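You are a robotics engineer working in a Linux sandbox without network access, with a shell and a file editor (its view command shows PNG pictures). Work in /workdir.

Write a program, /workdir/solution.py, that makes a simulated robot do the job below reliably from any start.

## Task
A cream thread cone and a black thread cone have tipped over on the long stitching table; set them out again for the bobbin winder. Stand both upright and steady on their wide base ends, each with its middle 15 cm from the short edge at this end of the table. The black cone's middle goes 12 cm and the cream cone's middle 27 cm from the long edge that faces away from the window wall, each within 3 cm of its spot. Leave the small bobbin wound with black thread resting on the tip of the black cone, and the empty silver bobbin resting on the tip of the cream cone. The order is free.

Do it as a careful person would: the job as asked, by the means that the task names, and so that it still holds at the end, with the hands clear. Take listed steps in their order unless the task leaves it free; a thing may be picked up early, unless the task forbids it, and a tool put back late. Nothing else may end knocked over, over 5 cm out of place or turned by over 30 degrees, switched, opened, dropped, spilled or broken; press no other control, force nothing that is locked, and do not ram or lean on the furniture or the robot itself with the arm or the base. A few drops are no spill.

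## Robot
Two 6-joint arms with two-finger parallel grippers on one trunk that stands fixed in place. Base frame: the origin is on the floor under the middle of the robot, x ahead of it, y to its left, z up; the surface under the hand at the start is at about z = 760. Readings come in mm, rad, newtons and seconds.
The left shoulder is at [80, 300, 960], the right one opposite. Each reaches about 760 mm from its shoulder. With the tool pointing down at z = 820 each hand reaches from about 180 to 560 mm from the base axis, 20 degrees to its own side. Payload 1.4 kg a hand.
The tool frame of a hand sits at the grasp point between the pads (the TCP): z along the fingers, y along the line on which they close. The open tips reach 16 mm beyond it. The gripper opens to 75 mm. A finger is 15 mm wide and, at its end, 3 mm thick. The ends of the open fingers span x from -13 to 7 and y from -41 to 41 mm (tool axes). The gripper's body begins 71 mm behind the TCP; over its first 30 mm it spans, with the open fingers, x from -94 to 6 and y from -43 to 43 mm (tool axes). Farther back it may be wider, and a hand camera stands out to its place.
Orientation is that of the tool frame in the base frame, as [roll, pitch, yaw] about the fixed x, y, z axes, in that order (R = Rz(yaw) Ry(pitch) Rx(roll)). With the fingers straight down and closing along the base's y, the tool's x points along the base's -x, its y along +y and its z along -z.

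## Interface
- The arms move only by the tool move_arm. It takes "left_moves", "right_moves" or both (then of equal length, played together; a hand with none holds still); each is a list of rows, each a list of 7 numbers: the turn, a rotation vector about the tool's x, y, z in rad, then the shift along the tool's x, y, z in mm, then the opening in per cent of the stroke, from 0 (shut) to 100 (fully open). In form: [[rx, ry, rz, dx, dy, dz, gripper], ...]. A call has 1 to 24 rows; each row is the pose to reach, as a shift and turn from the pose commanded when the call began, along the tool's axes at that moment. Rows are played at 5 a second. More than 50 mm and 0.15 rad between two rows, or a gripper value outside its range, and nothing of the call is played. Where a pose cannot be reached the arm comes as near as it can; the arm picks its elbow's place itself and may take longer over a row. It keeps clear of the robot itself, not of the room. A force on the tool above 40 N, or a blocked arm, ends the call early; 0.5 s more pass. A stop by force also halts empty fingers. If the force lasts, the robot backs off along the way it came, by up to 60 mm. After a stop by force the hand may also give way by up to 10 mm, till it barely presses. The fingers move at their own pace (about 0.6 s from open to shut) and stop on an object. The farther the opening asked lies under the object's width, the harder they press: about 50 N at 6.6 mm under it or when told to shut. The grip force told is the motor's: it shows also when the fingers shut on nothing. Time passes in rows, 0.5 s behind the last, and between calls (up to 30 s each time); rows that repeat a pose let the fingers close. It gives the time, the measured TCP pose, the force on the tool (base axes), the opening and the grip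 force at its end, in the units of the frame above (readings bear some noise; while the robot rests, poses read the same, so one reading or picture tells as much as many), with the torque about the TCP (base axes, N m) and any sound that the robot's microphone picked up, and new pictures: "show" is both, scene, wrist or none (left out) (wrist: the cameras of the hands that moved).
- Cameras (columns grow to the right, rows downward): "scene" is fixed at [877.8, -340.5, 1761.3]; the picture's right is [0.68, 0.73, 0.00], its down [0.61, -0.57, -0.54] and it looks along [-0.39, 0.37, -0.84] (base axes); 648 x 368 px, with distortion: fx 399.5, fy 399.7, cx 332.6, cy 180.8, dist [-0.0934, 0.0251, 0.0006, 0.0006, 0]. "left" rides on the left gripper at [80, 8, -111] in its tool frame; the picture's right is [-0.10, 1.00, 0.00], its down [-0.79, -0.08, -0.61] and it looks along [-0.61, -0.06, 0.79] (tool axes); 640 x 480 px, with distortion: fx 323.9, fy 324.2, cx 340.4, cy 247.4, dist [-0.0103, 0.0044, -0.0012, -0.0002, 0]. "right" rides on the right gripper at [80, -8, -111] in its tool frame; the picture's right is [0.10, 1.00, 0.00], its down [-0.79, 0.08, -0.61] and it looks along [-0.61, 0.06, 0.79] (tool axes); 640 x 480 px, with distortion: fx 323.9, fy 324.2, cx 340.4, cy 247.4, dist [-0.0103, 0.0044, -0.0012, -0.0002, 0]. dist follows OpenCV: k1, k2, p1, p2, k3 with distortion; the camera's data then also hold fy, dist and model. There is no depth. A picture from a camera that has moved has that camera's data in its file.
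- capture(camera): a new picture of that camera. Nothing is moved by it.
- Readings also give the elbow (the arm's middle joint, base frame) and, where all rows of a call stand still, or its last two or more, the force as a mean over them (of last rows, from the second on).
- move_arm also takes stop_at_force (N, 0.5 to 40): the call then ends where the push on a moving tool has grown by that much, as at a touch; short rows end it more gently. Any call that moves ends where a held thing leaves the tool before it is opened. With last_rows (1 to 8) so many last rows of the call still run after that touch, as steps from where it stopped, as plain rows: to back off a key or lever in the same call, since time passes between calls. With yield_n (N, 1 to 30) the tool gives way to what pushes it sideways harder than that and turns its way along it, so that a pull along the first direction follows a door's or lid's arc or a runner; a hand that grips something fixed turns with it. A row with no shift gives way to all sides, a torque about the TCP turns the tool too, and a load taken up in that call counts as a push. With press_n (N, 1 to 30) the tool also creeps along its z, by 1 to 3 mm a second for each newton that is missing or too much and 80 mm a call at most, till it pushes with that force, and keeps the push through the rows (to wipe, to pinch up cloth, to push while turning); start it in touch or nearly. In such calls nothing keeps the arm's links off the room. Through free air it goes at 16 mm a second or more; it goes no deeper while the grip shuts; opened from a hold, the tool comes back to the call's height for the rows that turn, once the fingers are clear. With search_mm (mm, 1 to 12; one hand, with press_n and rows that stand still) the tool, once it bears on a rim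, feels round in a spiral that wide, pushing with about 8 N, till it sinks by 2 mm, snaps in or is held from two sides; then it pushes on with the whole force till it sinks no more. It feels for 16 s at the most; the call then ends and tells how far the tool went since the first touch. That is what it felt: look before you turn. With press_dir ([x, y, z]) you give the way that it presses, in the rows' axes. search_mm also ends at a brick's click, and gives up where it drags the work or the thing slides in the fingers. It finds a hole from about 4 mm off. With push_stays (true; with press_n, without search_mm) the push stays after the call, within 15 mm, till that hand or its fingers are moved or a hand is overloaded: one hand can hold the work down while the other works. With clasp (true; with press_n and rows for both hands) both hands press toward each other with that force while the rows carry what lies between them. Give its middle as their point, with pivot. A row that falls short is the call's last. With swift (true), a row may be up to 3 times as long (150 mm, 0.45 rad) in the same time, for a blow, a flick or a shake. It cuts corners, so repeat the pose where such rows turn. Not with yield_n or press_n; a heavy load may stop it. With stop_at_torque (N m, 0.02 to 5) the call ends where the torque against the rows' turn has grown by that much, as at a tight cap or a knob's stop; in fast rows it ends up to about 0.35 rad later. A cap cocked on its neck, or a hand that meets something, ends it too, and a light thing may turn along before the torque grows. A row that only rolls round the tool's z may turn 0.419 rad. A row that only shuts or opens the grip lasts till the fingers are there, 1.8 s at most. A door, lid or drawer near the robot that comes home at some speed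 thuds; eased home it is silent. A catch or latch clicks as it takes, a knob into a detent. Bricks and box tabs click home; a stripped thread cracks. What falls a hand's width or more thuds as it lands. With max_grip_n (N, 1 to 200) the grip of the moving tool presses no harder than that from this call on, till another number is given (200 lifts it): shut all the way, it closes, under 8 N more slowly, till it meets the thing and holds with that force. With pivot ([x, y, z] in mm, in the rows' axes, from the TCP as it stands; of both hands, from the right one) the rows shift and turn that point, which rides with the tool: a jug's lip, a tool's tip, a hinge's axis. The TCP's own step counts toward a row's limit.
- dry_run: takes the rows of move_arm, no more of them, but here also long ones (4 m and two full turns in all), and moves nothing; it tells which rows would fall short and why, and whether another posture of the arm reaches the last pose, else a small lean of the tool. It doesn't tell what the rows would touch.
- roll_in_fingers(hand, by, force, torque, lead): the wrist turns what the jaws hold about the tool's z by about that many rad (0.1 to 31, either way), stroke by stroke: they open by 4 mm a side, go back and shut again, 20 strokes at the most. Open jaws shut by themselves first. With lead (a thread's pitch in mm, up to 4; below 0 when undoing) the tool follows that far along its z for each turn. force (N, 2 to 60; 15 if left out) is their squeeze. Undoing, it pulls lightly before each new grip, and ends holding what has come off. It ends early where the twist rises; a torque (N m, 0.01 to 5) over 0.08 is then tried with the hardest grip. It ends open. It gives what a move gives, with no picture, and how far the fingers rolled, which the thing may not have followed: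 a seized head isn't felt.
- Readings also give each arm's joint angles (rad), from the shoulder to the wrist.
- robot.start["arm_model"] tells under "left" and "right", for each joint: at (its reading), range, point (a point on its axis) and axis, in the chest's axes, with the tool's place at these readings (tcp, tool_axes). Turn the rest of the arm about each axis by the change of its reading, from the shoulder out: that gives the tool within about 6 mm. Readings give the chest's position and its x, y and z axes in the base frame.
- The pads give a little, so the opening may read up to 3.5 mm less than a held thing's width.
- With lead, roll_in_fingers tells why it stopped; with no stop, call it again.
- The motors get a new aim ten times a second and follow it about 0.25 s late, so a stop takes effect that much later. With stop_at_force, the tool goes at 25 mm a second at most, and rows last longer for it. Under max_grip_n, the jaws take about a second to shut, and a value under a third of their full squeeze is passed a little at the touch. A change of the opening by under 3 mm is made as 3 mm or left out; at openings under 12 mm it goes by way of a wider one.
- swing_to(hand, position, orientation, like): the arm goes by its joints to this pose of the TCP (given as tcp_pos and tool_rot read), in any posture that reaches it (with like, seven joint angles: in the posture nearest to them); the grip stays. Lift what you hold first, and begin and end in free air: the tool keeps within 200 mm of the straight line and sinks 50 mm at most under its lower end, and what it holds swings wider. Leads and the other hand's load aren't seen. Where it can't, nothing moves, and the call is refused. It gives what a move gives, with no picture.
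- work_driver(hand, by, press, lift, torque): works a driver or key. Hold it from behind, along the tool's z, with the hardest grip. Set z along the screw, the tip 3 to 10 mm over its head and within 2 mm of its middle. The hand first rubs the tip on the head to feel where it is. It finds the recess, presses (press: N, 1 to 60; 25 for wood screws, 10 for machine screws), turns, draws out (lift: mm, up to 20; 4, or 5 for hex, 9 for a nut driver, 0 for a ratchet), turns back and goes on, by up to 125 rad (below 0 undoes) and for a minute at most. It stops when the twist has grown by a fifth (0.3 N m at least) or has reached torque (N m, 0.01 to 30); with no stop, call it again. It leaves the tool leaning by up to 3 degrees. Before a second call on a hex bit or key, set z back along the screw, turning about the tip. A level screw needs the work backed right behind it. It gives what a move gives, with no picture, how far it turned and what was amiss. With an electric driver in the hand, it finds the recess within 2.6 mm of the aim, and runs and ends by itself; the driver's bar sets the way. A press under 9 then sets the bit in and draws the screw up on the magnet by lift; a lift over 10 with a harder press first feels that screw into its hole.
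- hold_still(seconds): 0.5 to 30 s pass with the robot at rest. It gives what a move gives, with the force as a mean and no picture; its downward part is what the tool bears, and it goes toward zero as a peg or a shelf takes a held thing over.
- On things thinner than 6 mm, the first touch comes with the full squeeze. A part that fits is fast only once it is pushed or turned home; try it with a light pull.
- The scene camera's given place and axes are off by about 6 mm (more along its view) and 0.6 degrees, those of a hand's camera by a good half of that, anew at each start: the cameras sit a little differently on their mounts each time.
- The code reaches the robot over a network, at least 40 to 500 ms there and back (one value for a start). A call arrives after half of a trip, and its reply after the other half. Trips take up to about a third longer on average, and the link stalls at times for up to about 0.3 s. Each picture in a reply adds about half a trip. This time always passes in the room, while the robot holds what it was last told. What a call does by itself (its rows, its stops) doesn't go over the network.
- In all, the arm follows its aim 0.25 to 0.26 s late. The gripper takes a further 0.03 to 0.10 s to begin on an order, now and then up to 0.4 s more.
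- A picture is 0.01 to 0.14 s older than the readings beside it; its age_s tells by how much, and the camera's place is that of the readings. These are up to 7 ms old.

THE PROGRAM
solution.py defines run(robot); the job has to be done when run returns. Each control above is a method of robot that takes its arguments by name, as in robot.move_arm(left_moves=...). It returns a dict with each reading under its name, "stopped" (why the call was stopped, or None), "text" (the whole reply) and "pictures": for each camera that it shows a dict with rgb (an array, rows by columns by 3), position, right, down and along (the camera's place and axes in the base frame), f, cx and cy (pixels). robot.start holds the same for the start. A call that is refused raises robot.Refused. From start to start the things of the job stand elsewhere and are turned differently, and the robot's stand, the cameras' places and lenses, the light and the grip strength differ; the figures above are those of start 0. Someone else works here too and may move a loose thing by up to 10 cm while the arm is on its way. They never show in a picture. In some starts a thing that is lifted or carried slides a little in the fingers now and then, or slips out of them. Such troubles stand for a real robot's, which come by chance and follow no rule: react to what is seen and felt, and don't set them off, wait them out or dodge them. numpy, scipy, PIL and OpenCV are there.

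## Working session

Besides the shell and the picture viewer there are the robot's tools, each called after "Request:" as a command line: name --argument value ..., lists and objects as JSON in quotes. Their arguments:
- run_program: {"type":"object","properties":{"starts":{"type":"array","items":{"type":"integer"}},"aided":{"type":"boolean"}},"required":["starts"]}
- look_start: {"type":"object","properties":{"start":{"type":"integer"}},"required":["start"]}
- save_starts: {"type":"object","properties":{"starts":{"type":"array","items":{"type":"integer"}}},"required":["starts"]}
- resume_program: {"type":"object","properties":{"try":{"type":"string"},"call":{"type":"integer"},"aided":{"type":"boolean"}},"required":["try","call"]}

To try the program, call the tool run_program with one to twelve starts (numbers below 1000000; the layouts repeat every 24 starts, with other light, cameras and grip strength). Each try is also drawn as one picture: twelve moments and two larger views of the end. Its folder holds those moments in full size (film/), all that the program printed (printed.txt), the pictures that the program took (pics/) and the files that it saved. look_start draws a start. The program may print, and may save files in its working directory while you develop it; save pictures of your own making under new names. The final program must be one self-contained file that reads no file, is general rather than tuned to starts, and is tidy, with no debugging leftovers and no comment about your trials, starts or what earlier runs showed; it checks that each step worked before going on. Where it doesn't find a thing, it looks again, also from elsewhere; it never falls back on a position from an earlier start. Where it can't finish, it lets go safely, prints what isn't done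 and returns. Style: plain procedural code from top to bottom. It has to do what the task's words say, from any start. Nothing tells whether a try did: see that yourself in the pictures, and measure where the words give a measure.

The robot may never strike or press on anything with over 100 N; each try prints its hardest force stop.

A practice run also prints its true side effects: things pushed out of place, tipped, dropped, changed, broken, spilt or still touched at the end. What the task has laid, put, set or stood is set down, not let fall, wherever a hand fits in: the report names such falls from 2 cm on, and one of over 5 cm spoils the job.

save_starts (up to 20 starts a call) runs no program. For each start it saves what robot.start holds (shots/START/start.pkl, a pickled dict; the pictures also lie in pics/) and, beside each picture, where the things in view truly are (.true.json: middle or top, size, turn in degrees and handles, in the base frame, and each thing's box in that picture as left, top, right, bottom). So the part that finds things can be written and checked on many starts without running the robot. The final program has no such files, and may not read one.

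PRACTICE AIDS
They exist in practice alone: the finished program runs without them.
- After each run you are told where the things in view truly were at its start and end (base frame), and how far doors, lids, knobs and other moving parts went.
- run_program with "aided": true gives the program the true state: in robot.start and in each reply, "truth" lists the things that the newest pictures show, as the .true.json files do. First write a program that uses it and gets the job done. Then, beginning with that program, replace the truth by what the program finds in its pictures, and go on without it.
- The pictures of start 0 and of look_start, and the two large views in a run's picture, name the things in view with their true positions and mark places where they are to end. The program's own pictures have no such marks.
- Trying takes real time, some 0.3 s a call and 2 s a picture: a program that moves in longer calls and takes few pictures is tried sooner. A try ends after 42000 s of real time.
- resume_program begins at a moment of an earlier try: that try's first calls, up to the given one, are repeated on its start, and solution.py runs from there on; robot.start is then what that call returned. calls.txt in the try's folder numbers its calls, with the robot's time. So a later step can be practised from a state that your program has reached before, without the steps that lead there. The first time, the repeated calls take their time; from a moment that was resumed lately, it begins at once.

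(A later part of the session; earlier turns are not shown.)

```bash
cd /workdir/dev; cat p2_vision.py
```

```text
# ---------------------------------------------------------------- pictures

FINGER_CORNERS = np.array([(7, 0, 16), (7, 3, 16), (-9, 0, 16), (-17, 0, 0), (7, 0, -71), (7, 30, -52), (7, 30, -71),
                           (-94, 0, -66), (-94, 30, -66)])
BODY_CORNERS = np.array([(x, y, z) for x in (7, -94) for y in (-48, 48) for z in (-62, -101)])
FINGER_END = np.array([(6, 0.5, 16), (6, 3.2, 16), (6, 7.6, -10), (-4.2, 0.5, 16), (-20.3, 0, 0)])
EDGE_NORMALS = np.float32([(np.cos(angle), np.sin(angle)) for angle in np.arange(12) * np.pi / 12])


def project(view, points):
    """Pixel columns and rows of points; those behind the camera land far outside the picture."""
    seen = (points - view.position) @ view.axes.T
    depth = np.maximum(seen[..., 2], 1e-3)
    x, y = np.clip(seen[..., 0] / depth, -3, 3), np.clip(seen[..., 1] / depth, -3, 3)
    k1, k2, p1, p2, k3 = view.dist
    r2 = np.minimum(x * x + y * y, 2.0)
    radial = 1 + r2 * (k1 + r2 * (k2 + r2 * k3))
    bent = np.stack([x * radial + 2 * p1 * x * y + p2 * (r2 + 2 * x * x),
                     y * radial + 2 * p2 * x * y + p1 * (r2 + 2 * y * y)], -1)
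    return view.middle + view.focal * bent


def pixels_per_mm(view, points):
    return view.focal[0] / np.maximum((points - view.position) @ view.axes[2], 1.0)


def in_picture(view, pixels, border=2):
    return np.all((pixels >= border) & (pixels < np.array(view.rgb.shape[1::-1]) - 1 - border), axis=-1)


def sample(image, pixels):
    """Values of an image between its pixels."""
    if image.ndim == 3:
        return np.stack([sample(image[..., k], pixels) for k in range(image.shape[2])], -1)
    return ndimage.map_coordinates(image, [pixels[..., 1], pixels[..., 0]], output=float, order=1, mode="nearest")


def cover(view, bodies):
    """Mark the parts of a picture that these balls hide."""
    for ball in bodies:
        sight = ball[:3] - view.position
        if sight @ view.axes[2] > ball[3]:
            across = unit(np.cross(sight, view.axes[1]))
            angles = np.linspace(0, 2 * np.pi, 16, endpoint=False)[:, None]
            rim = ball[:3] + ball[3] * (np.cos(angles) * across + np.sin(angles) * np.cross(unit(sight), across))
            cv2.fillConvexPoly(view.hidden, np.round(project(view, rim)).astype(np.int32), 1)


def sharp_edges(rgb):
    """The gradient at sharp edges, in units of the picture's grain; soft shadows are left out."""
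    def gradient(sigma):
        smooth = cv2.GaussianBlur(rgb.astype(np.float32), (0, 0), sigma)
        return np.stack([cv2.Scharr(smooth, -1, 1, 0), cv2.Scharr(smooth, -1, 0, 1)], -1) / 32.0

    def brightness_and_tint(g):
        return np.stack([g.mean(2), (g[:, :, 1] - g[:, :, 2]) / 2, (g[:, :, 1] - g[:, :, 0]) / 2], 2)

    fine, coarse = brightness_and_tint(gradient(0.8)), brightness_and_tint(gradient(2.6))
    size = np.linalg.norm(fine, axis=-1) + 1e-6
    sharp = np.clip(size - np.sum(fine * coarse, -1) / size, 0, size)
    bright = rgb.mean(2) > 0.6 * np.percentile(rgb, 90)
    grain = 0.6 + 1.5 * np.median(size[bright], axis=0)
    edges = fine * (sharp / size / grain)[..., None]
    best = np.argmax(sharp / grain, axis=2)[..., None, None]
    return np.take_along_axis(edges, best, 2)[:, :, 0]


def glare_in(rgb):
    """Where a picture is burnt out, so that it shows no edges."""
    grey = cv2.GaussianBlur(rgb.mean(2), (0, 0), 1.0)
    return cv2.erode((grey > 0.975 * np.percentile(grey, 99.5)).astype(np.uint8), np.ones((3, 3), np.uint8))


def make_view(picture):
    rgb = np.asarray(picture["rgb"])
    return SimpleNamespace(
        rgb=rgb, edges=sharp_edges(rgb), glare=glare_in(rgb), hidden=np.zeros(rgb.shape[:2], np.uint8), hand=None,
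        position=np.array(picture["position"], float), dist=picture.get("dist", np.zeros(5)),
        axes=np.array([picture["right"], picture["down"], picture["along"]], float),
        focal=np.array([picture["f"], picture.get("fy", picture["f"])]),
        middle=np.array([picture["cx"], picture["cy"]]))


def mount_error(view, place, axes, opening):
    """How far a hand's camera sits from its given place, as the fingertips in its picture tell; else None."""
    grey = view.rgb.mean(2).astype(np.float32)
    slopes, misses = [], []
    for side in (1, -1):
        corners = place + ((FINGER_END + [0, opening / 2, 0]) * [1, side, 1]) @ axes.T
        pixels = project(view, corners)
        left, top = np.round(pixels[0]).astype(int) - [16, 8]
        wedge = np.full((256, 256), 255, np.uint8)
        cv2.fillConvexPoly(wedge, cv2.convexHull(((pixels - [left, top] + 0.5) * 8).astype(np.int32)), 0)
        wedge = cv2.resize(wedge.astype(np.float32), (32, 32), interpolation=cv2.INTER_AREA)
        likeness = cv2.matchTemplate(grey[top - 30:top + 62, left - 30:left + 62],
                                     cv2.GaussianBlur(wedge, (0, 0), 0.7), cv2.TM_CCOEFF_NORMED)
        _, best, _, where = cv2.minMaxLoc(cv2.resize(likeness, None, fx=5, fy=5, interpolation=cv2.INTER_CUBIC))
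        if best < 0.9:
            return None
        slopes.append((project(view, corners[0] - axes.T) - pixels[0]).T)
        misses.append((np.array(where) - 2) / 5 - 30)
    error, residue = np.linalg.lstsq(np.vstack(slopes), np.hstack(misses), rcond=None)[:2]
    return error if residue[0] < 5.0 else None


def steady_picture(job, camera):
    """A picture that is like the one before it; a hand may sway for a while without its readings showing it."""
    before = None
    for count in range(8):
        picture = job.robot.capture(camera=camera)["pictures"][camera]
        small = cv2.resize(np.asarray(picture["rgb"], np.float32).mean(2), (160, 120), interpolation=cv2.INTER_AREA)
        if camera == "scene" or count and np.percentile(np.abs(small / small.mean() - before), 99) < 0.25:
            break
        if count:
            job.reply = job.robot.hold_still(seconds=0.5)
        before = small / small.mean()
    return picture


def look(job, camera):
    """A new picture, in which what the robot and the rail hide is marked."""
    view = make_view(steady_picture(job, camera))
    if camera == "scene":
        cover(view, job.rail - [0, 0, 0, 8])
    for hand in SIDE:
        place, axes = read_pose(job, hand)
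        opening = job.reply[hand + "_opening"]
        if hand == camera:
            error = mount_error(view, place, axes, opening) if job.load[hand] is None else None
            job.mount_errors[hand] += [] if error is None else [error]
            view.position = view.position + axes @ np.median(job.mount_errors[hand] or [np.zeros(3)], axis=0)
            view.hand = place
            finger = FINGER_CORNERS + [0, opening / 2, 0]
            for corners in (finger, finger * [1, -1, 1], BODY_CORNERS):
                pixels = np.round(project(view, place + corners @ axes.T)).astype(np.int32)
                cv2.fillConvexPoly(view.hidden, cv2.convexHull(pixels), 1)
        else:
            cover(view, arm_balls(hand, joints_for(hand, place, axes), opening))
    view.hidden = cv2.dilate(view.hidden, np.ones((5, 5), np.uint8))
    return view


# ---------------------------------------------------------------- fitting round things to the edges in a picture

def outline(view, thing):
    """Points on the visible rims and sides of a round thing, and the direction of the edge at each."""
    heights, radii = thing.shape.T
    spacing = radii.max() / 6.5
    sight = view.position - thing.centre
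    towards = unit(sight - (sight @ thing.axis) * thing.axis)
    frame = np.array([towards, np.cross(thing.axis, towards), thing.axis])
    eye = frame @ sight
    face_out, face_up = np.r_[0, np.diff(heights), 0], np.r_[-1, -np.diff(radii), 1]
    points, tangents = [], []
    for k, (height, radius) in enumerate(thing.shape):
        angles = np.linspace(0, 2 * np.pi, int(2 * np.pi * np.sqrt(radius * radii.max()) / spacing), endpoint=False)
        facing = [face_out[j] * (eye[0] * np.cos(angles) - radius) + face_up[j] * (eye[2] - height) > 0
                  for j in (k, k + 1)]
        convex = face_out[k] * face_up[k + 1] > face_up[k] * face_out[k + 1]
        angles = angles[facing[0] | facing[1] if convex else facing[0] & facing[1]]
        points.append(np.column_stack([radius * np.cos(angles), radius * np.sin(angles), 0 * angles + height]))
        tangents.append(np.column_stack([-np.sin(angles), np.cos(angles), 0 * angles]))
        if face_out[k + 1] > 2 * spacing:
            graze = (radius - face_up[k + 1] * (eye[2] - height) / face_out[k + 1]) / max(eye[0], 1e-6)
            for side in (-1, 1) if abs(graze) < 1 else ():
                ends = np.column_stack([np.outer(radii[k:k + 2], [graze, side * np.sqrt(1 - graze ** 2)]),
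                                        heights[k:k + 2]])
                line = np.linspace(*ends, int(1.5 * face_out[k + 1] / spacing) + 2)[1:-1]
                points.append(line)
                tangents.append(np.tile(unit(ends[1] - ends[0]), (len(line), 1)))
    points, tangents = np.vstack(points), np.vstack(tangents)
    cuts = np.linspace(heights[0], heights[-1], 20)[1:-1]
    cut_heights, cut_radii = np.r_[heights, cuts], np.r_[radii, np.interp(cuts, heights, radii)]
    rays = eye - points
    share = (cut_heights - points[:, 2:]) / (rays[:, 2:] + 1e-9)
    off_axis = np.hypot(points[:, :1] + share * rays[:, :1], points[:, 1:2] + share * rays[:, 1:2])
    free = ~np.any((share > 1e-6) & (share < 1) & (off_axis < cut_radii - 0.15), axis=1)
    return thing.centre + points[free] @ frame, tangents[free] @ frame


def outline_in_picture(view, thing):
    """The points of an outline, their pixels, the normals there and the share of the outline's length at each."""
    points, tangents = outline(view, thing)
    pixels = project(view, points)
    along = project(view, points + 0.2 * tangents) - pixels
    lengths = np.linalg.norm(along, axis=1) / pixels_per_mm(view, points)
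    return points, pixels, unit(along)[:, ::-1] * [1, -1], lengths / (lengths.sum() + 1e-9)


def edge_match(edges, normals):
    """From 0 to 1: how clearly there is an edge across these normals."""
    power = edges[..., 0] ** 2 + edges[..., 1] ** 2 + 1e-6
    aligned = (edges[..., 0] * normals[..., 0] + edges[..., 1] * normals[..., 1]) ** 2 / power
    return power / (1 + power) * (aligned ** 2) ** 2


def refine(view, start, guess, loose):
    """Shift and tilt a thing till its outline lies on the picture's edges, and score the match.

    loose tells how far it may be from the guess: shifts along and turns about x, y and z.
    """
    change = np.r_[start.centre - guess.centre, np.cross(guess.axis, start.axis)]
    thing = start
    first_reach = np.clip(0.13 * guess.shape[:, 1].max() * pixels_per_mm(view, guess.centre), 2.0, 8.0)
    for reach in np.geomspace(first_reach, 1.3, 7):
        points, pixels, normals, shares = outline_in_picture(view, thing)
        shown = in_picture(view, pixels) & (sample(view.hidden, pixels) == 0)
        if shown.sum() < 12:
            return Thing(shape=guess.shape, centre=guess.centre, axis=guess.axis, score=0.0, merit=-1.0)
        points, pixels, normals, shares = points[shown], pixels[shown], normals[shown], shares[shown]
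        offsets = np.arange(-np.ceil(2 * reach), np.ceil(2 * reach) + 1)
        edges = sample(view.edges, pixels[:, None] + offsets[:, None] * normals[:, None])
        across = np.abs(np.sum(edges * normals[:, None], -1))
        before, peak, after = across[:, :-2], across[:, 1:-1], across[:, 2:]
        places = offsets[1:-1] + 0.5 * (after - before) / np.maximum(2 * peak - before - after, 1e-6)
        match = edge_match(edges, normals[:, None])[:, 1:-1] * (peak >= before) * (peak > after)
        match *= np.exp(-0.5 * (places / reach) ** 2)
        best = np.arange(len(points)), match.argmax(1)
        miss, weight = np.where(match[best] > 0, places[best], 0.0), match[best]
        moves = np.array([np.broadcast_to(e, points.shape) for e in np.eye(3)]
                         + [np.cross(e, points - thing.centre) for e in np.eye(3)])
        slopes = 1e3 * np.sum((project(view, points + 1e-3 * moves) - pixels) * normals, -1).T
        stiffness = 3.0 / np.square(loose)
        change = change + np.linalg.solve(slopes.T @ (weight[:, None] * slopes) + np.diag(stiffness),
                                          slopes.T @ (weight * miss) - stiffness * change)
        thing = Thing(shape=guess.shape, centre=guess.centre + change[:3],
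                      axis=Rotation.from_rotvec(change[3:]).apply(guess.axis))
    telling = shares * (1.0 - 0.7 * sample(view.glare, pixels) * (1.0 - weight))
    facing = np.square(normals @ EDGE_NORMALS.T) * telling[:, None]
    on_average, at_worst = weight @ telling / telling.sum(), np.min(weight @ facing / (facing.sum(0) + 1e-6))
    thing.score = (on_average + at_worst) / 2 * min(shares.sum() / 0.75, 1.0)
    thing.merit = thing.score - 0.01 * np.sum(np.square(change / loose))
    return thing


def fit(view, guess, loose):
    """Refine from the guess, then again from jolted copies of the best fit, which escape a false hold."""
    best = refine(view, guess, guess, loose)
    size = guess.shape[:, 1].max()
    for count, jolt in enumerate(np.random.default_rng(0).normal(size=(12, 7))):
        if count >= 2 and best.score < 0.18:
            break
        sight = unit(best.centre - view.position)
        centre = best.centre + 0.07 * size * jolt[:3] + sight * jolt[3] * min(loose[2], 12.0)
        axis = Rotation.from_rotvec(jolt[4:] * np.minimum(loose[3:], 0.05)).apply(unit(best.axis + 0.3 * guess.axis))
        again = refine(view, Thing(shape=guess.shape, centre=centre, axis=axis), guess, loose)
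        best = max(best, again, key=lambda thing: thing.merit)
    return best


def edge_maps(view, reach):
    """For each direction, how near each pixel is to such an edge; the picture gets a blank frame."""
    disc = cv2.getStructuringElement(cv2.MORPH_ELLIPSE, (2 * reach + 1, 2 * reach + 1))
    maps = [edge_match(view.edges, normal) * (view.hidden == 0) for normal in EDGE_NORMALS]
    maps = np.array([cv2.GaussianBlur(cv2.dilate(m, disc), (0, 0), 0.6 * reach) for m in maps])
    return np.pad(maps - 0.8 * maps.mean(0), ((0, 0), (1, 1), (1, 1)))


def search(view, shape, centres, axes, step, count, loose=None):
    """The best fits of a shape among all these centres (step mm apart) and axes, the best first."""
    plain = (np.linalg.norm(view.edges, axis=-1) < 1.5) | (view.hidden > 0)
    to_edge = sample(cv2.distanceTransform(plain.astype(np.uint8), cv2.DIST_L2, 3), project(view, centres))
    centres = centres[in_picture(view, project(view, centres), -30)
                      & ((centres - view.position) @ view.axes[2] > 70.0)
                      & (to_edge < 1.2 * shape[:, 1].max() * pixels_per_mm(view, centres))]
    if len(centres) == 0:
        return []
    cell = max(40.0, 0.17 * np.linalg.norm(centres - view.position, axis=1).min())
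    _, cell_of = np.unique(np.floor(centres / cell), axis=0, return_inverse=True)
    maps, scores, best_axes = {}, np.full(len(centres), -1.0), np.zeros((len(centres), 3))
    for index in range(cell_of.max() + 1):
        members = np.flatnonzero(cell_of.ravel() == index)
        middle = centres[members].mean(0)
        reach = int(np.clip(round(0.55 * step * pixels_per_mm(view, middle)), 1, 5))
        if reach not in maps:
            maps[reach] = edge_maps(view, reach)
        shifts = project(view, centres[members]) - project(view, middle)
        for axis in axes:
            _, pixels, normals, shares = outline_in_picture(view, Thing(shape=shape, centre=middle, axis=axis))
            bins = np.abs(normals @ EDGE_NORMALS.T).argmax(1)
            columns = np.clip(pixels[:, 0] + shifts[:, :1] + 1.5, 0, view.rgb.shape[1] + 1).astype(int)
            rows = np.clip(pixels[:, 1] + shifts[:, 1:] + 1.5, 0, view.rgb.shape[0] + 1).astype(int)
            score = maps[reach][bins, rows, columns] @ shares
            better = score > scores[members]
            scores[members[better]], best_axes[members[better]] = score[better], axis
    found = []
    while len(found) < count and scores.max() > 0.05:
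        best = scores.argmax()
        guess = Thing(shape=shape, centre=centres[best], axis=best_axes[best])
        found.append(fit(view, guess, looseness(view, guess.centre) if loose is None else loose))
        scores[np.linalg.norm(centres - centres[best], axis=1) < 0.6 * shape[:, 1].max()] = -1.0
    return sorted(found, key=lambda thing: -thing.merit)


def looseness(view, centre):
    """How far a thing that rests at a known height may seem shifted and turned; a hand's camera is less sure."""
    if view.hand is None:
        return np.array([15.0, 15.0, 1.5, 0.015, 0.015, 0.2])
    return np.array([15.0, 15.0, 4.0 + 0.03 * np.linalg.norm(centre - view.hand), 0.05, 0.05, 0.2])


def grid_round(centre, radius, step, plane=np.eye(3)[:2]):
    line = np.arange(-(radius // step), radius // step + 1) * step
    shifts = np.array(list(product(line, line)))
    return centre + shifts[np.linalg.norm(shifts, axis=1) <= radius] @ plane


def onto_plane(view, point, origin, normal):
    """The place on this plane that a picture shows at the same pixel as this point."""
    ray = point - view.position
    return view.position + ray * ((origin - view.position) @ normal) / (ray @ normal)


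def lying_axis(heading):
    """The axis of a lying cone whose base lies towards the heading, as seen from its tip."""
    return turn("z", heading) @ turn("y", -LYING_TILT) @ UP
```

```bash
cd /workdir/dev; cat p3_find.py
```

```text
# ---------------------------------------------------------------- what the pictures show

def colours_at(view, points):
    """The colours at these points; NaN where the picture does not show them."""
    pixels = project(view, points)
    shown = in_picture(view, pixels) & (sample(view.hidden, pixels) == 0)
    return np.where(shown[..., None], sample(view.rgb, pixels), np.nan)


def white_in(view):
    pixels = view.rgb[::4, ::4].reshape(-1, 3)
    return np.median(pixels[pixels.min(1) >= np.percentile(pixels.min(1), 85)], axis=0)


def is_coloured(view, colours):
    """Whether these are strong colours, once the camera's colour cast is taken out."""
    white = white_in(view)
    colours = colours * white.mean() / white
    return colours.max(-1) - colours.min(-1) > 0.3 * (colours.max(-1) + 25.0)


def step_up(view, points, inward):
    """How much lighter a picture is a step inward of these points than outward; 0 where it does not show them."""
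    inner, outer = (colours_at(view, points + sign * inward).mean(-1) for sign in (1, -1))
    return np.nan_to_num((inner - outer) / (inner + outer + 60.0))


def rough_table_in(view):
    """The corner where the near short edge meets the long edge away from the window, and the table's axes."""
    origin, white = np.array([0.0, 450.0, TABLE_Z]), np.percentile(view.rgb.mean(2), 95)
    along, across = np.arange(80.0, 800.0, 4.0), np.arange(0.0, 1200.0, 4.0)
    grid = np.stack(np.broadcast_arrays(along[:, None], across, 0.0), -1)
    width, options = int(TABLE_WIDTH / 4.0), []
    for angle in np.radians(np.arange(-15.0, 15.1, 1.5)):
        axes = np.diag([1.0, -1.0, 1.0]) @ turn("z", angle)
        points = origin + grid @ axes
        end, side = (np.tanh(5 * step_up(view, points, 8.0 * axes[k])) for k in (0, 1))
        end = np.cumsum(end * np.nan_to_num(colours_at(view, points + 20.0 * axes[0]).mean(-1) / white) ** 2, 1)
        side = np.cumsum(side[::-1], 0)[::-1]
        window_side = 0.6 * side[:, width:]  # it counts less, since the rail may look like it
        score = (end[:, width:] - end[:, :-width] + side[:, :-width] - window_side)[:len(along) // 2]
        options.append((score.max(), points[np.unravel_index(score.argmax(), score.shape)], axes))
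    return max(options, key=lambda option: option[0])[1:]


def table_in(view):
    """The table's corner and axes, fitted to the two edges there; None unless both are plain to see."""
    corner, axes = rough_table_in(view)
    short, long = np.arange(15.0, TABLE_WIDTH - 10.0, 6.0), np.arange(15.0, 370.0, 6.0)
    edge, runs = np.repeat([0, 1], [len(short), len(long)]), np.r_[short, long]
    slopes = np.column_stack([1 - edge, edge, runs * (2 * edge - 1)])
    for reach in (32.0, 12.0, 6.0):
        offsets, inward = np.arange(-reach, reach + 0.1, 0.5), axes[edge, None]
        rim = corner + runs[:, None] * axes[1 - edge]
        steps = step_up(view, rim[:, None] + offsets[:, None] * inward, 2.5 * inward)
        misses = offsets[steps.argmax(1)]
        weights = found = (steps.max(1) > 0.1) & (np.abs(misses) < reach)
        for _ in range(6):
            shift = np.linalg.lstsq(slopes * weights[:, None], misses * weights, rcond=None)[0]
            weights = found / np.hypot(1, (slopes @ shift - misses) / 1.5)
        corner, axes = corner + shift[:2] @ axes[:2], axes @ turn("z", shift[2])
    shown = np.bincount(edge, np.isfinite(colours_at(view, rim)[:, 0]))
    if np.any(np.bincount(edge, found) < np.maximum(0.6 * shown, 10)):
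        return None
    return corner - TOP_INSET * (axes[0] + axes[1]), axes


def lightness(view, points):
    """From -1 where a picture is dark to 1 where it is as light as the table; NaN where it does not show the points."""
    return np.tanh(4.0 * (colours_at(view, points).mean(-1) / np.percentile(view.rgb[::4, ::4].mean(2), 95) - 0.6))


def edge_near(view, rim, inward, reach):
    """The straight edge of the table's top that a picture shows near this line of points, and where it is plain."""
    offsets, span = np.linspace(-reach, reach, 61), (2.5 + reach / 20) * inward
    places = rim[:, None] + offsets[:, None] * inward
    steps = np.nan_to_num(lightness(view, places + span) - lightness(view, places - span))
    light_outside = np.nancumsum(lightness(view, places), axis=1) * reach / 750
    ends = np.nonzero(np.abs(offsets - offsets[:, None]) < 0.3 * level_distance(rim[0], rim[-1]))
    rows, lines = np.arange(len(rim)), np.rint(np.linspace(*ends, len(rim))).astype(int).T
    best = lines[(steps - light_outside)[rows, lines].sum(1).argmax()]
    return offsets[best], steps[rows, best] > 0.3


def set_right(job, view):
    """Shift and turn a hand's view till the table's three edges lie where it shows them; gives whether they do."""
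    short, long = np.arange(15.0, TABLE_WIDTH - 10.0, 6.0), np.arange(15.0, 360.0, 4.0)
    rims = [on_table(job, *edge, -BEVEL) for edge in ((0.0, short), (long, 0.0), (long, TABLE_WIDTH))]
    inwards = job.table_axes[[0, 1, 1]] * [[1.0], [1.0], [-1.0]]
    position, axes, change, stiffness = view.position, view.axes, np.zeros(6), np.diag(9.0 / TABLE_LOOSENESS ** 2)
    for reach in np.geomspace(140.0, 6.0, 6):
        slopes, misses = [], []
        for rim, inward in zip(rims, inwards):
            offsets, plain = edge_near(view, rim, inward, reach)
            rays = (rim + np.outer(offsets, inward) - view.position)[plain]
            gains = np.outer(rays @ inward / rays[:, 2], UP) - inward
            slopes.append(np.hstack([gains, np.cross(rays, gains)]))
            misses.append(offsets[plain])
        slope, miss = np.vstack(slopes), np.hstack(misses)
        change = change + np.linalg.solve(slope.T @ slope + stiffness, slope.T @ miss - stiffness @ change)
        view.position, view.axes = position + change[:3], Rotation.from_rotvec(change[3:]).apply(axes)
    view.hand = None  # its place no longer hangs on the hand's readings
    return min(map(len, misses)) >= 35 and np.linalg.norm(change[:3]) < 60.0


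def table_grid(job, step):
    """Places on the part of the table that the arms can work on, and a little beyond its edges."""
    along, across = np.meshgrid(np.arange(-25.0, 580.0, step), np.arange(-25.0, TABLE_WIDTH, step))
    return on_table(job, along.ravel(), across.ravel())


def clutter_in(job, view):
    """Balls for the coloured things on the table: they stand wherever a whole column looks coloured."""
    places = table_grid(job, 25.0)
    places = places[table_margin(job, places) > 0]
    taken = places[is_coloured(view, colours_at(view, places[:, None] + np.outer([6, 40, 75], UP))).all(1)]
    return np.vstack([balls(taken + height * UP, 20.0) for height in (20.0, 50.0, 80.0, 105.0)])


def band_pixels(view, thing, lower, upper):
    """Pixels that show a round thing between two rims (height, radius)."""
    towards = unit(np.cross(thing.axis, np.cross(view.position - thing.centre, thing.axis)))
    angles = np.linspace(-np.pi, np.pi, 36, endpoint=False)[:, None]
    outward = np.cos(angles) * towards + np.sin(angles) * np.cross(thing.axis, towards)
    normals = unit((upper[0] - lower[0]) * outward + (lower[1] - upper[1]) * thing.axis)
    points = np.array([thing.centre + height * thing.axis + radius * outward
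                       for height, radius in np.linspace(lower, upper, 8)[1:-1]])
    pixels = project(view, points[np.sum(unit(view.position - points) * normals, -1) > 0.3])
    return pixels[in_picture(view, pixels) & (sample(view.hidden, pixels) == 0)]


def is_plain(view, thing):
    """Whether a fit looks as plain as a cone's side or a bobbin's top, unlike print or a heap of things."""
    pixels = band_pixels(view, thing, *(CONE[1:3] if thing.shape is CONE else [(5.75, 9.5), (5.75, 0.0)]))
    return np.sum(np.linalg.norm(sample(view.edges, pixels), axis=-1) > 1.5) < max(len(pixels) / 3, 4)


def cone_name(view, cone):
    """'black' or 'cream', by how light and how yellow the thread is beside the table; None if it is neither."""
    thread = sample(view.rgb, np.vstack([band_pixels(view, cone, *CONE[k:k + 2]) for k in (1, 2)]))
    if len(thread) < 9 or is_coloured(view, np.median(thread, axis=0)):
        return None
    white = white_in(view)
    not_overexposed = view.rgb[(view.rgb.max(2) < 245) & (view.rgb.min(2) > 0.55 * white.min())]
    cast = np.median(np.vstack([not_overexposed, white]), axis=0)
    red, green, blue = np.median(thread, axis=0) / cast * cast.mean() / white.mean()
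    creaminess = (red + green + blue) / 3 + 5.0 * ((red + green) / 2 - blue)
    return "black" if creaminess < 0.34 else "cream" if creaminess > 0.39 else None


def sound_fits(view, found, apart):
    """Those of these fits that are good, the best first, without any that is the same thing again."""
    kept = []
    for thing in sorted(found, key=lambda thing: -thing.merit):
        off_rays = [np.cross(thing.centre - other.centre, unit(other.centre - view.position)) for other in kept]
        if thing.score > FIRST_MATCH and is_plain(view, thing) and all(np.linalg.norm(v) > apart for v in off_rays):
            kept.append(thing)
    return kept


def cones_in(view, places):
    """The cones that lie or stand on these places of the table."""
    colours = colours_at(view, places + LYING_HEIGHT * UP)
    grey = places[np.isfinite(colours[:, 0]) & ~is_coloured(view, colours)]
    lying = [lying_axis(heading) for heading in np.radians(np.arange(0, 360, 9))]
    return sound_fits(view, search(view, CONE, grey + LYING_HEIGHT * UP, lying, 6.0, 6)
                      + search(view, CONE, places + CONE[-1, 0] * UP, [UP], 6.0, 3), 38.0)


def bobbins_in(view, places):
    return sound_fits(view, search(view, SOME_BOBBIN, places + SOME_BOBBIN[-1, 0] * UP, [UP], 2.5, 7), 16.0)


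def is_side_view(view, thing):
    return unit(view.position - thing.centre)[2] < np.sin(np.radians(22.0))


def sight(view, thing, radius):
    """Where a picture shows a thing that should be within this radius of its noted place; else None.

    From the side a bobbin shows which one it is, and then its size tells how far off it is.
    """
    is_cone = thing.shape is CONE
    if not is_cone and is_side_view(view, thing):
        ray = unit(thing.centre - view.position)
        centres = grid_round(thing.centre, radius, 2.0, np.linalg.svd(ray[None])[2][1:])
        found = [bobbin for shape, depth in product(BOBBINS.values(), (-14.0, 0.0, 14.0))
                 for bobbin in search(view, shape, centres + depth * ray, [UP], 2.0, 1, SIDE_LOOSENESS)]
    else:
        found = [fit(view, thing, looseness(view, thing.centre))]
        if found[0].score < 0.6:
            step = 4.0 if is_cone else 2.0
            axes = [thing.axis] if stands(thing) else [turn("z", angle) @ thing.axis for angle in (-0.1, 0.0, 0.1)]
            found += search(view, thing.shape, grid_round(thing.centre, radius, step), axes, step, 2)
    for other in sorted(found, key=lambda other: -other.score):
        doubt = np.interp(level_distance(other.centre, thing.centre), (15.0, 55.0), (BOBBIN_MATCH, FIRST_MATCH))
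        if other.score > (CONE_MATCH if is_cone else doubt) and is_plain(view, other):
            return other
    return None


def bobbin_on_tip(view, cone, name):
    """The bobbin that rests on this cone's tip; else None. Off the middle, the bare tip may look like one."""
    seat = seat_on(cone)
    for bobbin in search(view, BOBBINS[name], grid_round(seat, 12.0, 2.0), [cone.axis], 2.0, 3,
                         np.array([10.0, 10.0, 1.5, 0.02, 0.02, 0.2])):
        off_middle = np.linalg.norm(bobbin.centre - seat)
        if off_middle < 13.0 and bobbin.score > TIP_MATCH + 0.01 * off_middle:
            return bobbin
    return None


def hide(view, cone):
    """Keep a cone, and what may rest on its tip, from being taken for something else."""
    heights = np.array([-52.0, -38.0, -22.0, -5.0, 12.0, 30.0, 52.0, 64.0])
    cover(view, balls(cone.centre + np.outer(heights, cone.axis), [32, 31, 30, 28, 26, 25, 15, 16]))


def take_in(job, view):
    """Note the clutter, cones and bobbins that a hand's picture shows; gives the names of the things seen.

    The bobbins look alike: each gets the name of the nearest one known, and the fingers tell later which it is.
    """
    def in_sight(places):
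        return places[np.linalg.norm(places - view.position, axis=1) < 2.0 * (view.position[2] - TABLE_Z) + 60.0]

    job.clutter["hand"] = clutter_in(job, view)
    view, seen = SimpleNamespace(**{**vars(view), "hidden": view.hidden.copy()}), {}
    for name in SPOTS.keys() & job.done:
        hide(view, sight(view, job.things[name], 50.0) or job.things[name])
    if SPOTS.keys() - job.done:
        for cone in cones_in(view, in_sight(table_grid(job, 6.0))):
            name = cone_name(view, cone)
            if name is not None and name not in job.done:
                seen.setdefault(name, cone)
            hide(view, cone)
    for bobbin in bobbins_in(view, in_sight(table_grid(job, 2.5))):
        apart = {name: level_distance(job.things[name].centre, bobbin.centre) if name in job.things else 90.0
                 for name in CONE_OF if name not in job.done and name not in seen}
        if apart and min(apart.values()) < 140.0:
            seen[min(apart, key=apart.get)] = bobbin
    job.things.update(seen)
    return seen.keys()


# ---------------------------------------------------------------- looking round

def find_table(job):
    """Find the table in the scene camera's picture; if the arms are in the way, they move and it looks again."""
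    for shifts in ((0.0, 0.0), (110.0, 110.0), (-110.0, 110.0)):
        for hand, shift in zip(SIDE, shifts):
            park(job, hand, np.array([0.0, shift, 0.0]))
        view = look(job, "scene")
        table = table_in(view)
        if table is not None:
            job.corner, job.table_axes = table
            post = on_table(job, *RAIL_POST, np.arange(0.0, RAIL_HEIGHT, 20.0))
            bar = on_table(job, np.arange(RAIL_POST[0], 800.0, 20.0), RAIL_POST[1], RAIL_HEIGHT)
            job.rail = balls(np.vstack([post, bar]), 25.0)
            job.clutter["scene"] = clutter_in(job, view)
            return


def look_from(job, poses):
    """A picture from the first of these poses (hand, place, axes) that the arm has a clear way to; else None."""
    for hand, place, axes in islice(poses, 20):
        path = route(job, hand, place, axes, STROKE)
        if path is not None:
            make_way(job, hand)
            job.opening[hand] = STROKE
            go_along(job, hand, path)
            return look(job, hand)
    return None


def look_at(job, target, side, height, hands=tuple(SIDE)):
    """A picture of a place from a hand at this height over the table, facing as nearly as it can to this side."""
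    options = []
    for hand in hands:
        around = obstacles(job, hand)
        for heading, lean in product(np.radians(np.arange(-90, 91, 15)), np.radians((0, 15, 30, 45))):
            axes = tool_axes(heading, lean)
            place = target + axes[:, 2] * (TABLE_Z + height - target[2]) / axes[2, 2]
            room = room_at(job, hand, [place], axes, STROKE, around)
            if room > 15.0:
                cost = abs(heading - side) + abs(lean - 0.3) + effort(job, hand, place, axes) - min(room, 40.0) / 40
                options.append((cost, hand, place, axes))
    return look_from(job, (option[1:] for option in sorted(options, key=lambda option: option[0])))


def survey(job):
    """Look over the table, from its end to where the arms' reach ends."""
    for along in WIDE_LOOKS:
        view = look_at(job, on_table(job, along, TABLE_WIDTH / 2), LOOKING_SIDES[0], 220.0)
        if view is not None:
            take_in(job, view)


def hunt(job, name):
    """Look for a thing where it was last, then all over the table, from far and near and from several sides."""
    targets = [(job.last_seen.pop(name), 170.0)] if name in job.last_seen else []
    targets += [(on_table(job, along, TABLE_WIDTH / 2), 220.0) for along in WIDE_LOOKS[::-1]]
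    targets += [(on_table(job, *place), 170.0) for place in product((80.0, 240.0, 400.0), (450.0, 290.0, 110.0))]
    for side, (target, height) in product(LOOKING_SIDES, targets):
        view = look_at(job, target, side, height)
        if view is not None and name in take_in(job, view):
            return True
    return False


def views_of(job, name, hand=None):
    """Pictures of a standing cone, one by one: from where this hand is, then from several sides."""
    if hand is not None:
        yield look(job, hand)
    for side in LOOKING_SIDES:
        view = look_at(job, job.things[name].centre + 20.0 * UP, side, 190.0)
        if view is not None:
            yield view


def overview_poses(job, across):
    """Poses high over the table's end, the best first; the trunk must not hide the short edge from the camera."""
    back = min(160.0, 2.0 * (on_table(job, 0.0, across)[0] - 175.0))
    for hand, height in product(("right", "left"), np.arange(400.0, 290.0, -10.0)):
        axes = tool_axes(0.0, np.arctan2(back, height) - 0.14)
        place = on_table(job, -back, across, height) - axes @ CAMERA_IN_TOOL
        if room_at(job, hand, [place], axes, STROKE, obstacles(job, hand)) > 15.0:
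            yield hand, place, axes


def overviews(job, name):
    """Pictures of a cone's spot and the table's whole end, one by one, each set right by the table's edges."""
    for across in OVERVIEWS[name]:
        view = look_from(job, overview_poses(job, across))
        if view is not None and set_right(job, view):
            yield view


def footing(view, cone):
    """How well the foot of a standing cone fits: an edge belongs at its rim, and none across the thread above it."""
    towards = unit((view.position - cone.centre) * [1, 1, 0])
    outward = np.array([turn("z", angle) @ towards for angle in np.linspace(-0.8, 0.8, 9)])[:, None]
    heights = np.arange(-65.0, 21.0, 2.5)[:, None]
    pixels = project(view, cone.centre + heights * UP + np.interp(heights, *CONE.T) * outward)
    match = edge_match(sample(view.edges, pixels), unit(pixels[:, -1:] - pixels[:, :1]))
    match *= sample(view.hidden, pixels) == 0
    return np.mean(match[:, :5].max(1) - match[:, 8:].max(1))


def upright(cone):
    """This cone as it would stand on the table."""
    return Thing(shape=CONE, centre=cone.centre * [1, 1, 0] + (TABLE_Z + CONE[-1, 0]) * UP, axis=UP)


def place_in_scene(job, cone):
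    """Where on the table the scene camera shows this cone, which a hand holds upright on it; else None."""
    view = look(job, "scene")
    found = search(view, CONE, grid_round(upright(cone).centre, 40.0, 3.0), [UP], 3.0, 5)
    seen = max(found, key=lambda other: other.merit + 0.3 * footing(view, other), default=None)
    return seen.centre if seen and seen.score > HELD_MATCH else None


def place_in_overview(job, name):
    """Where on the table an overview shows this standing cone; else None."""
    for view in overviews(job, name):
        seen = sight(view, upright(job.things[name]), 70.0)
        if seen is not None:
            return seen.centre
    return None


def shift_spots(job, read, shown):
    """Shift the spots by as much as a hand reads a cone off its place on the table; gives whether that is plausible."""
    plausible = shown is not None and level_distance(read, shown) < MOST_SHIFT
    if plausible:
        job.spot_shift = (read - shown) * [1, 1, 0]
    return plausible
```

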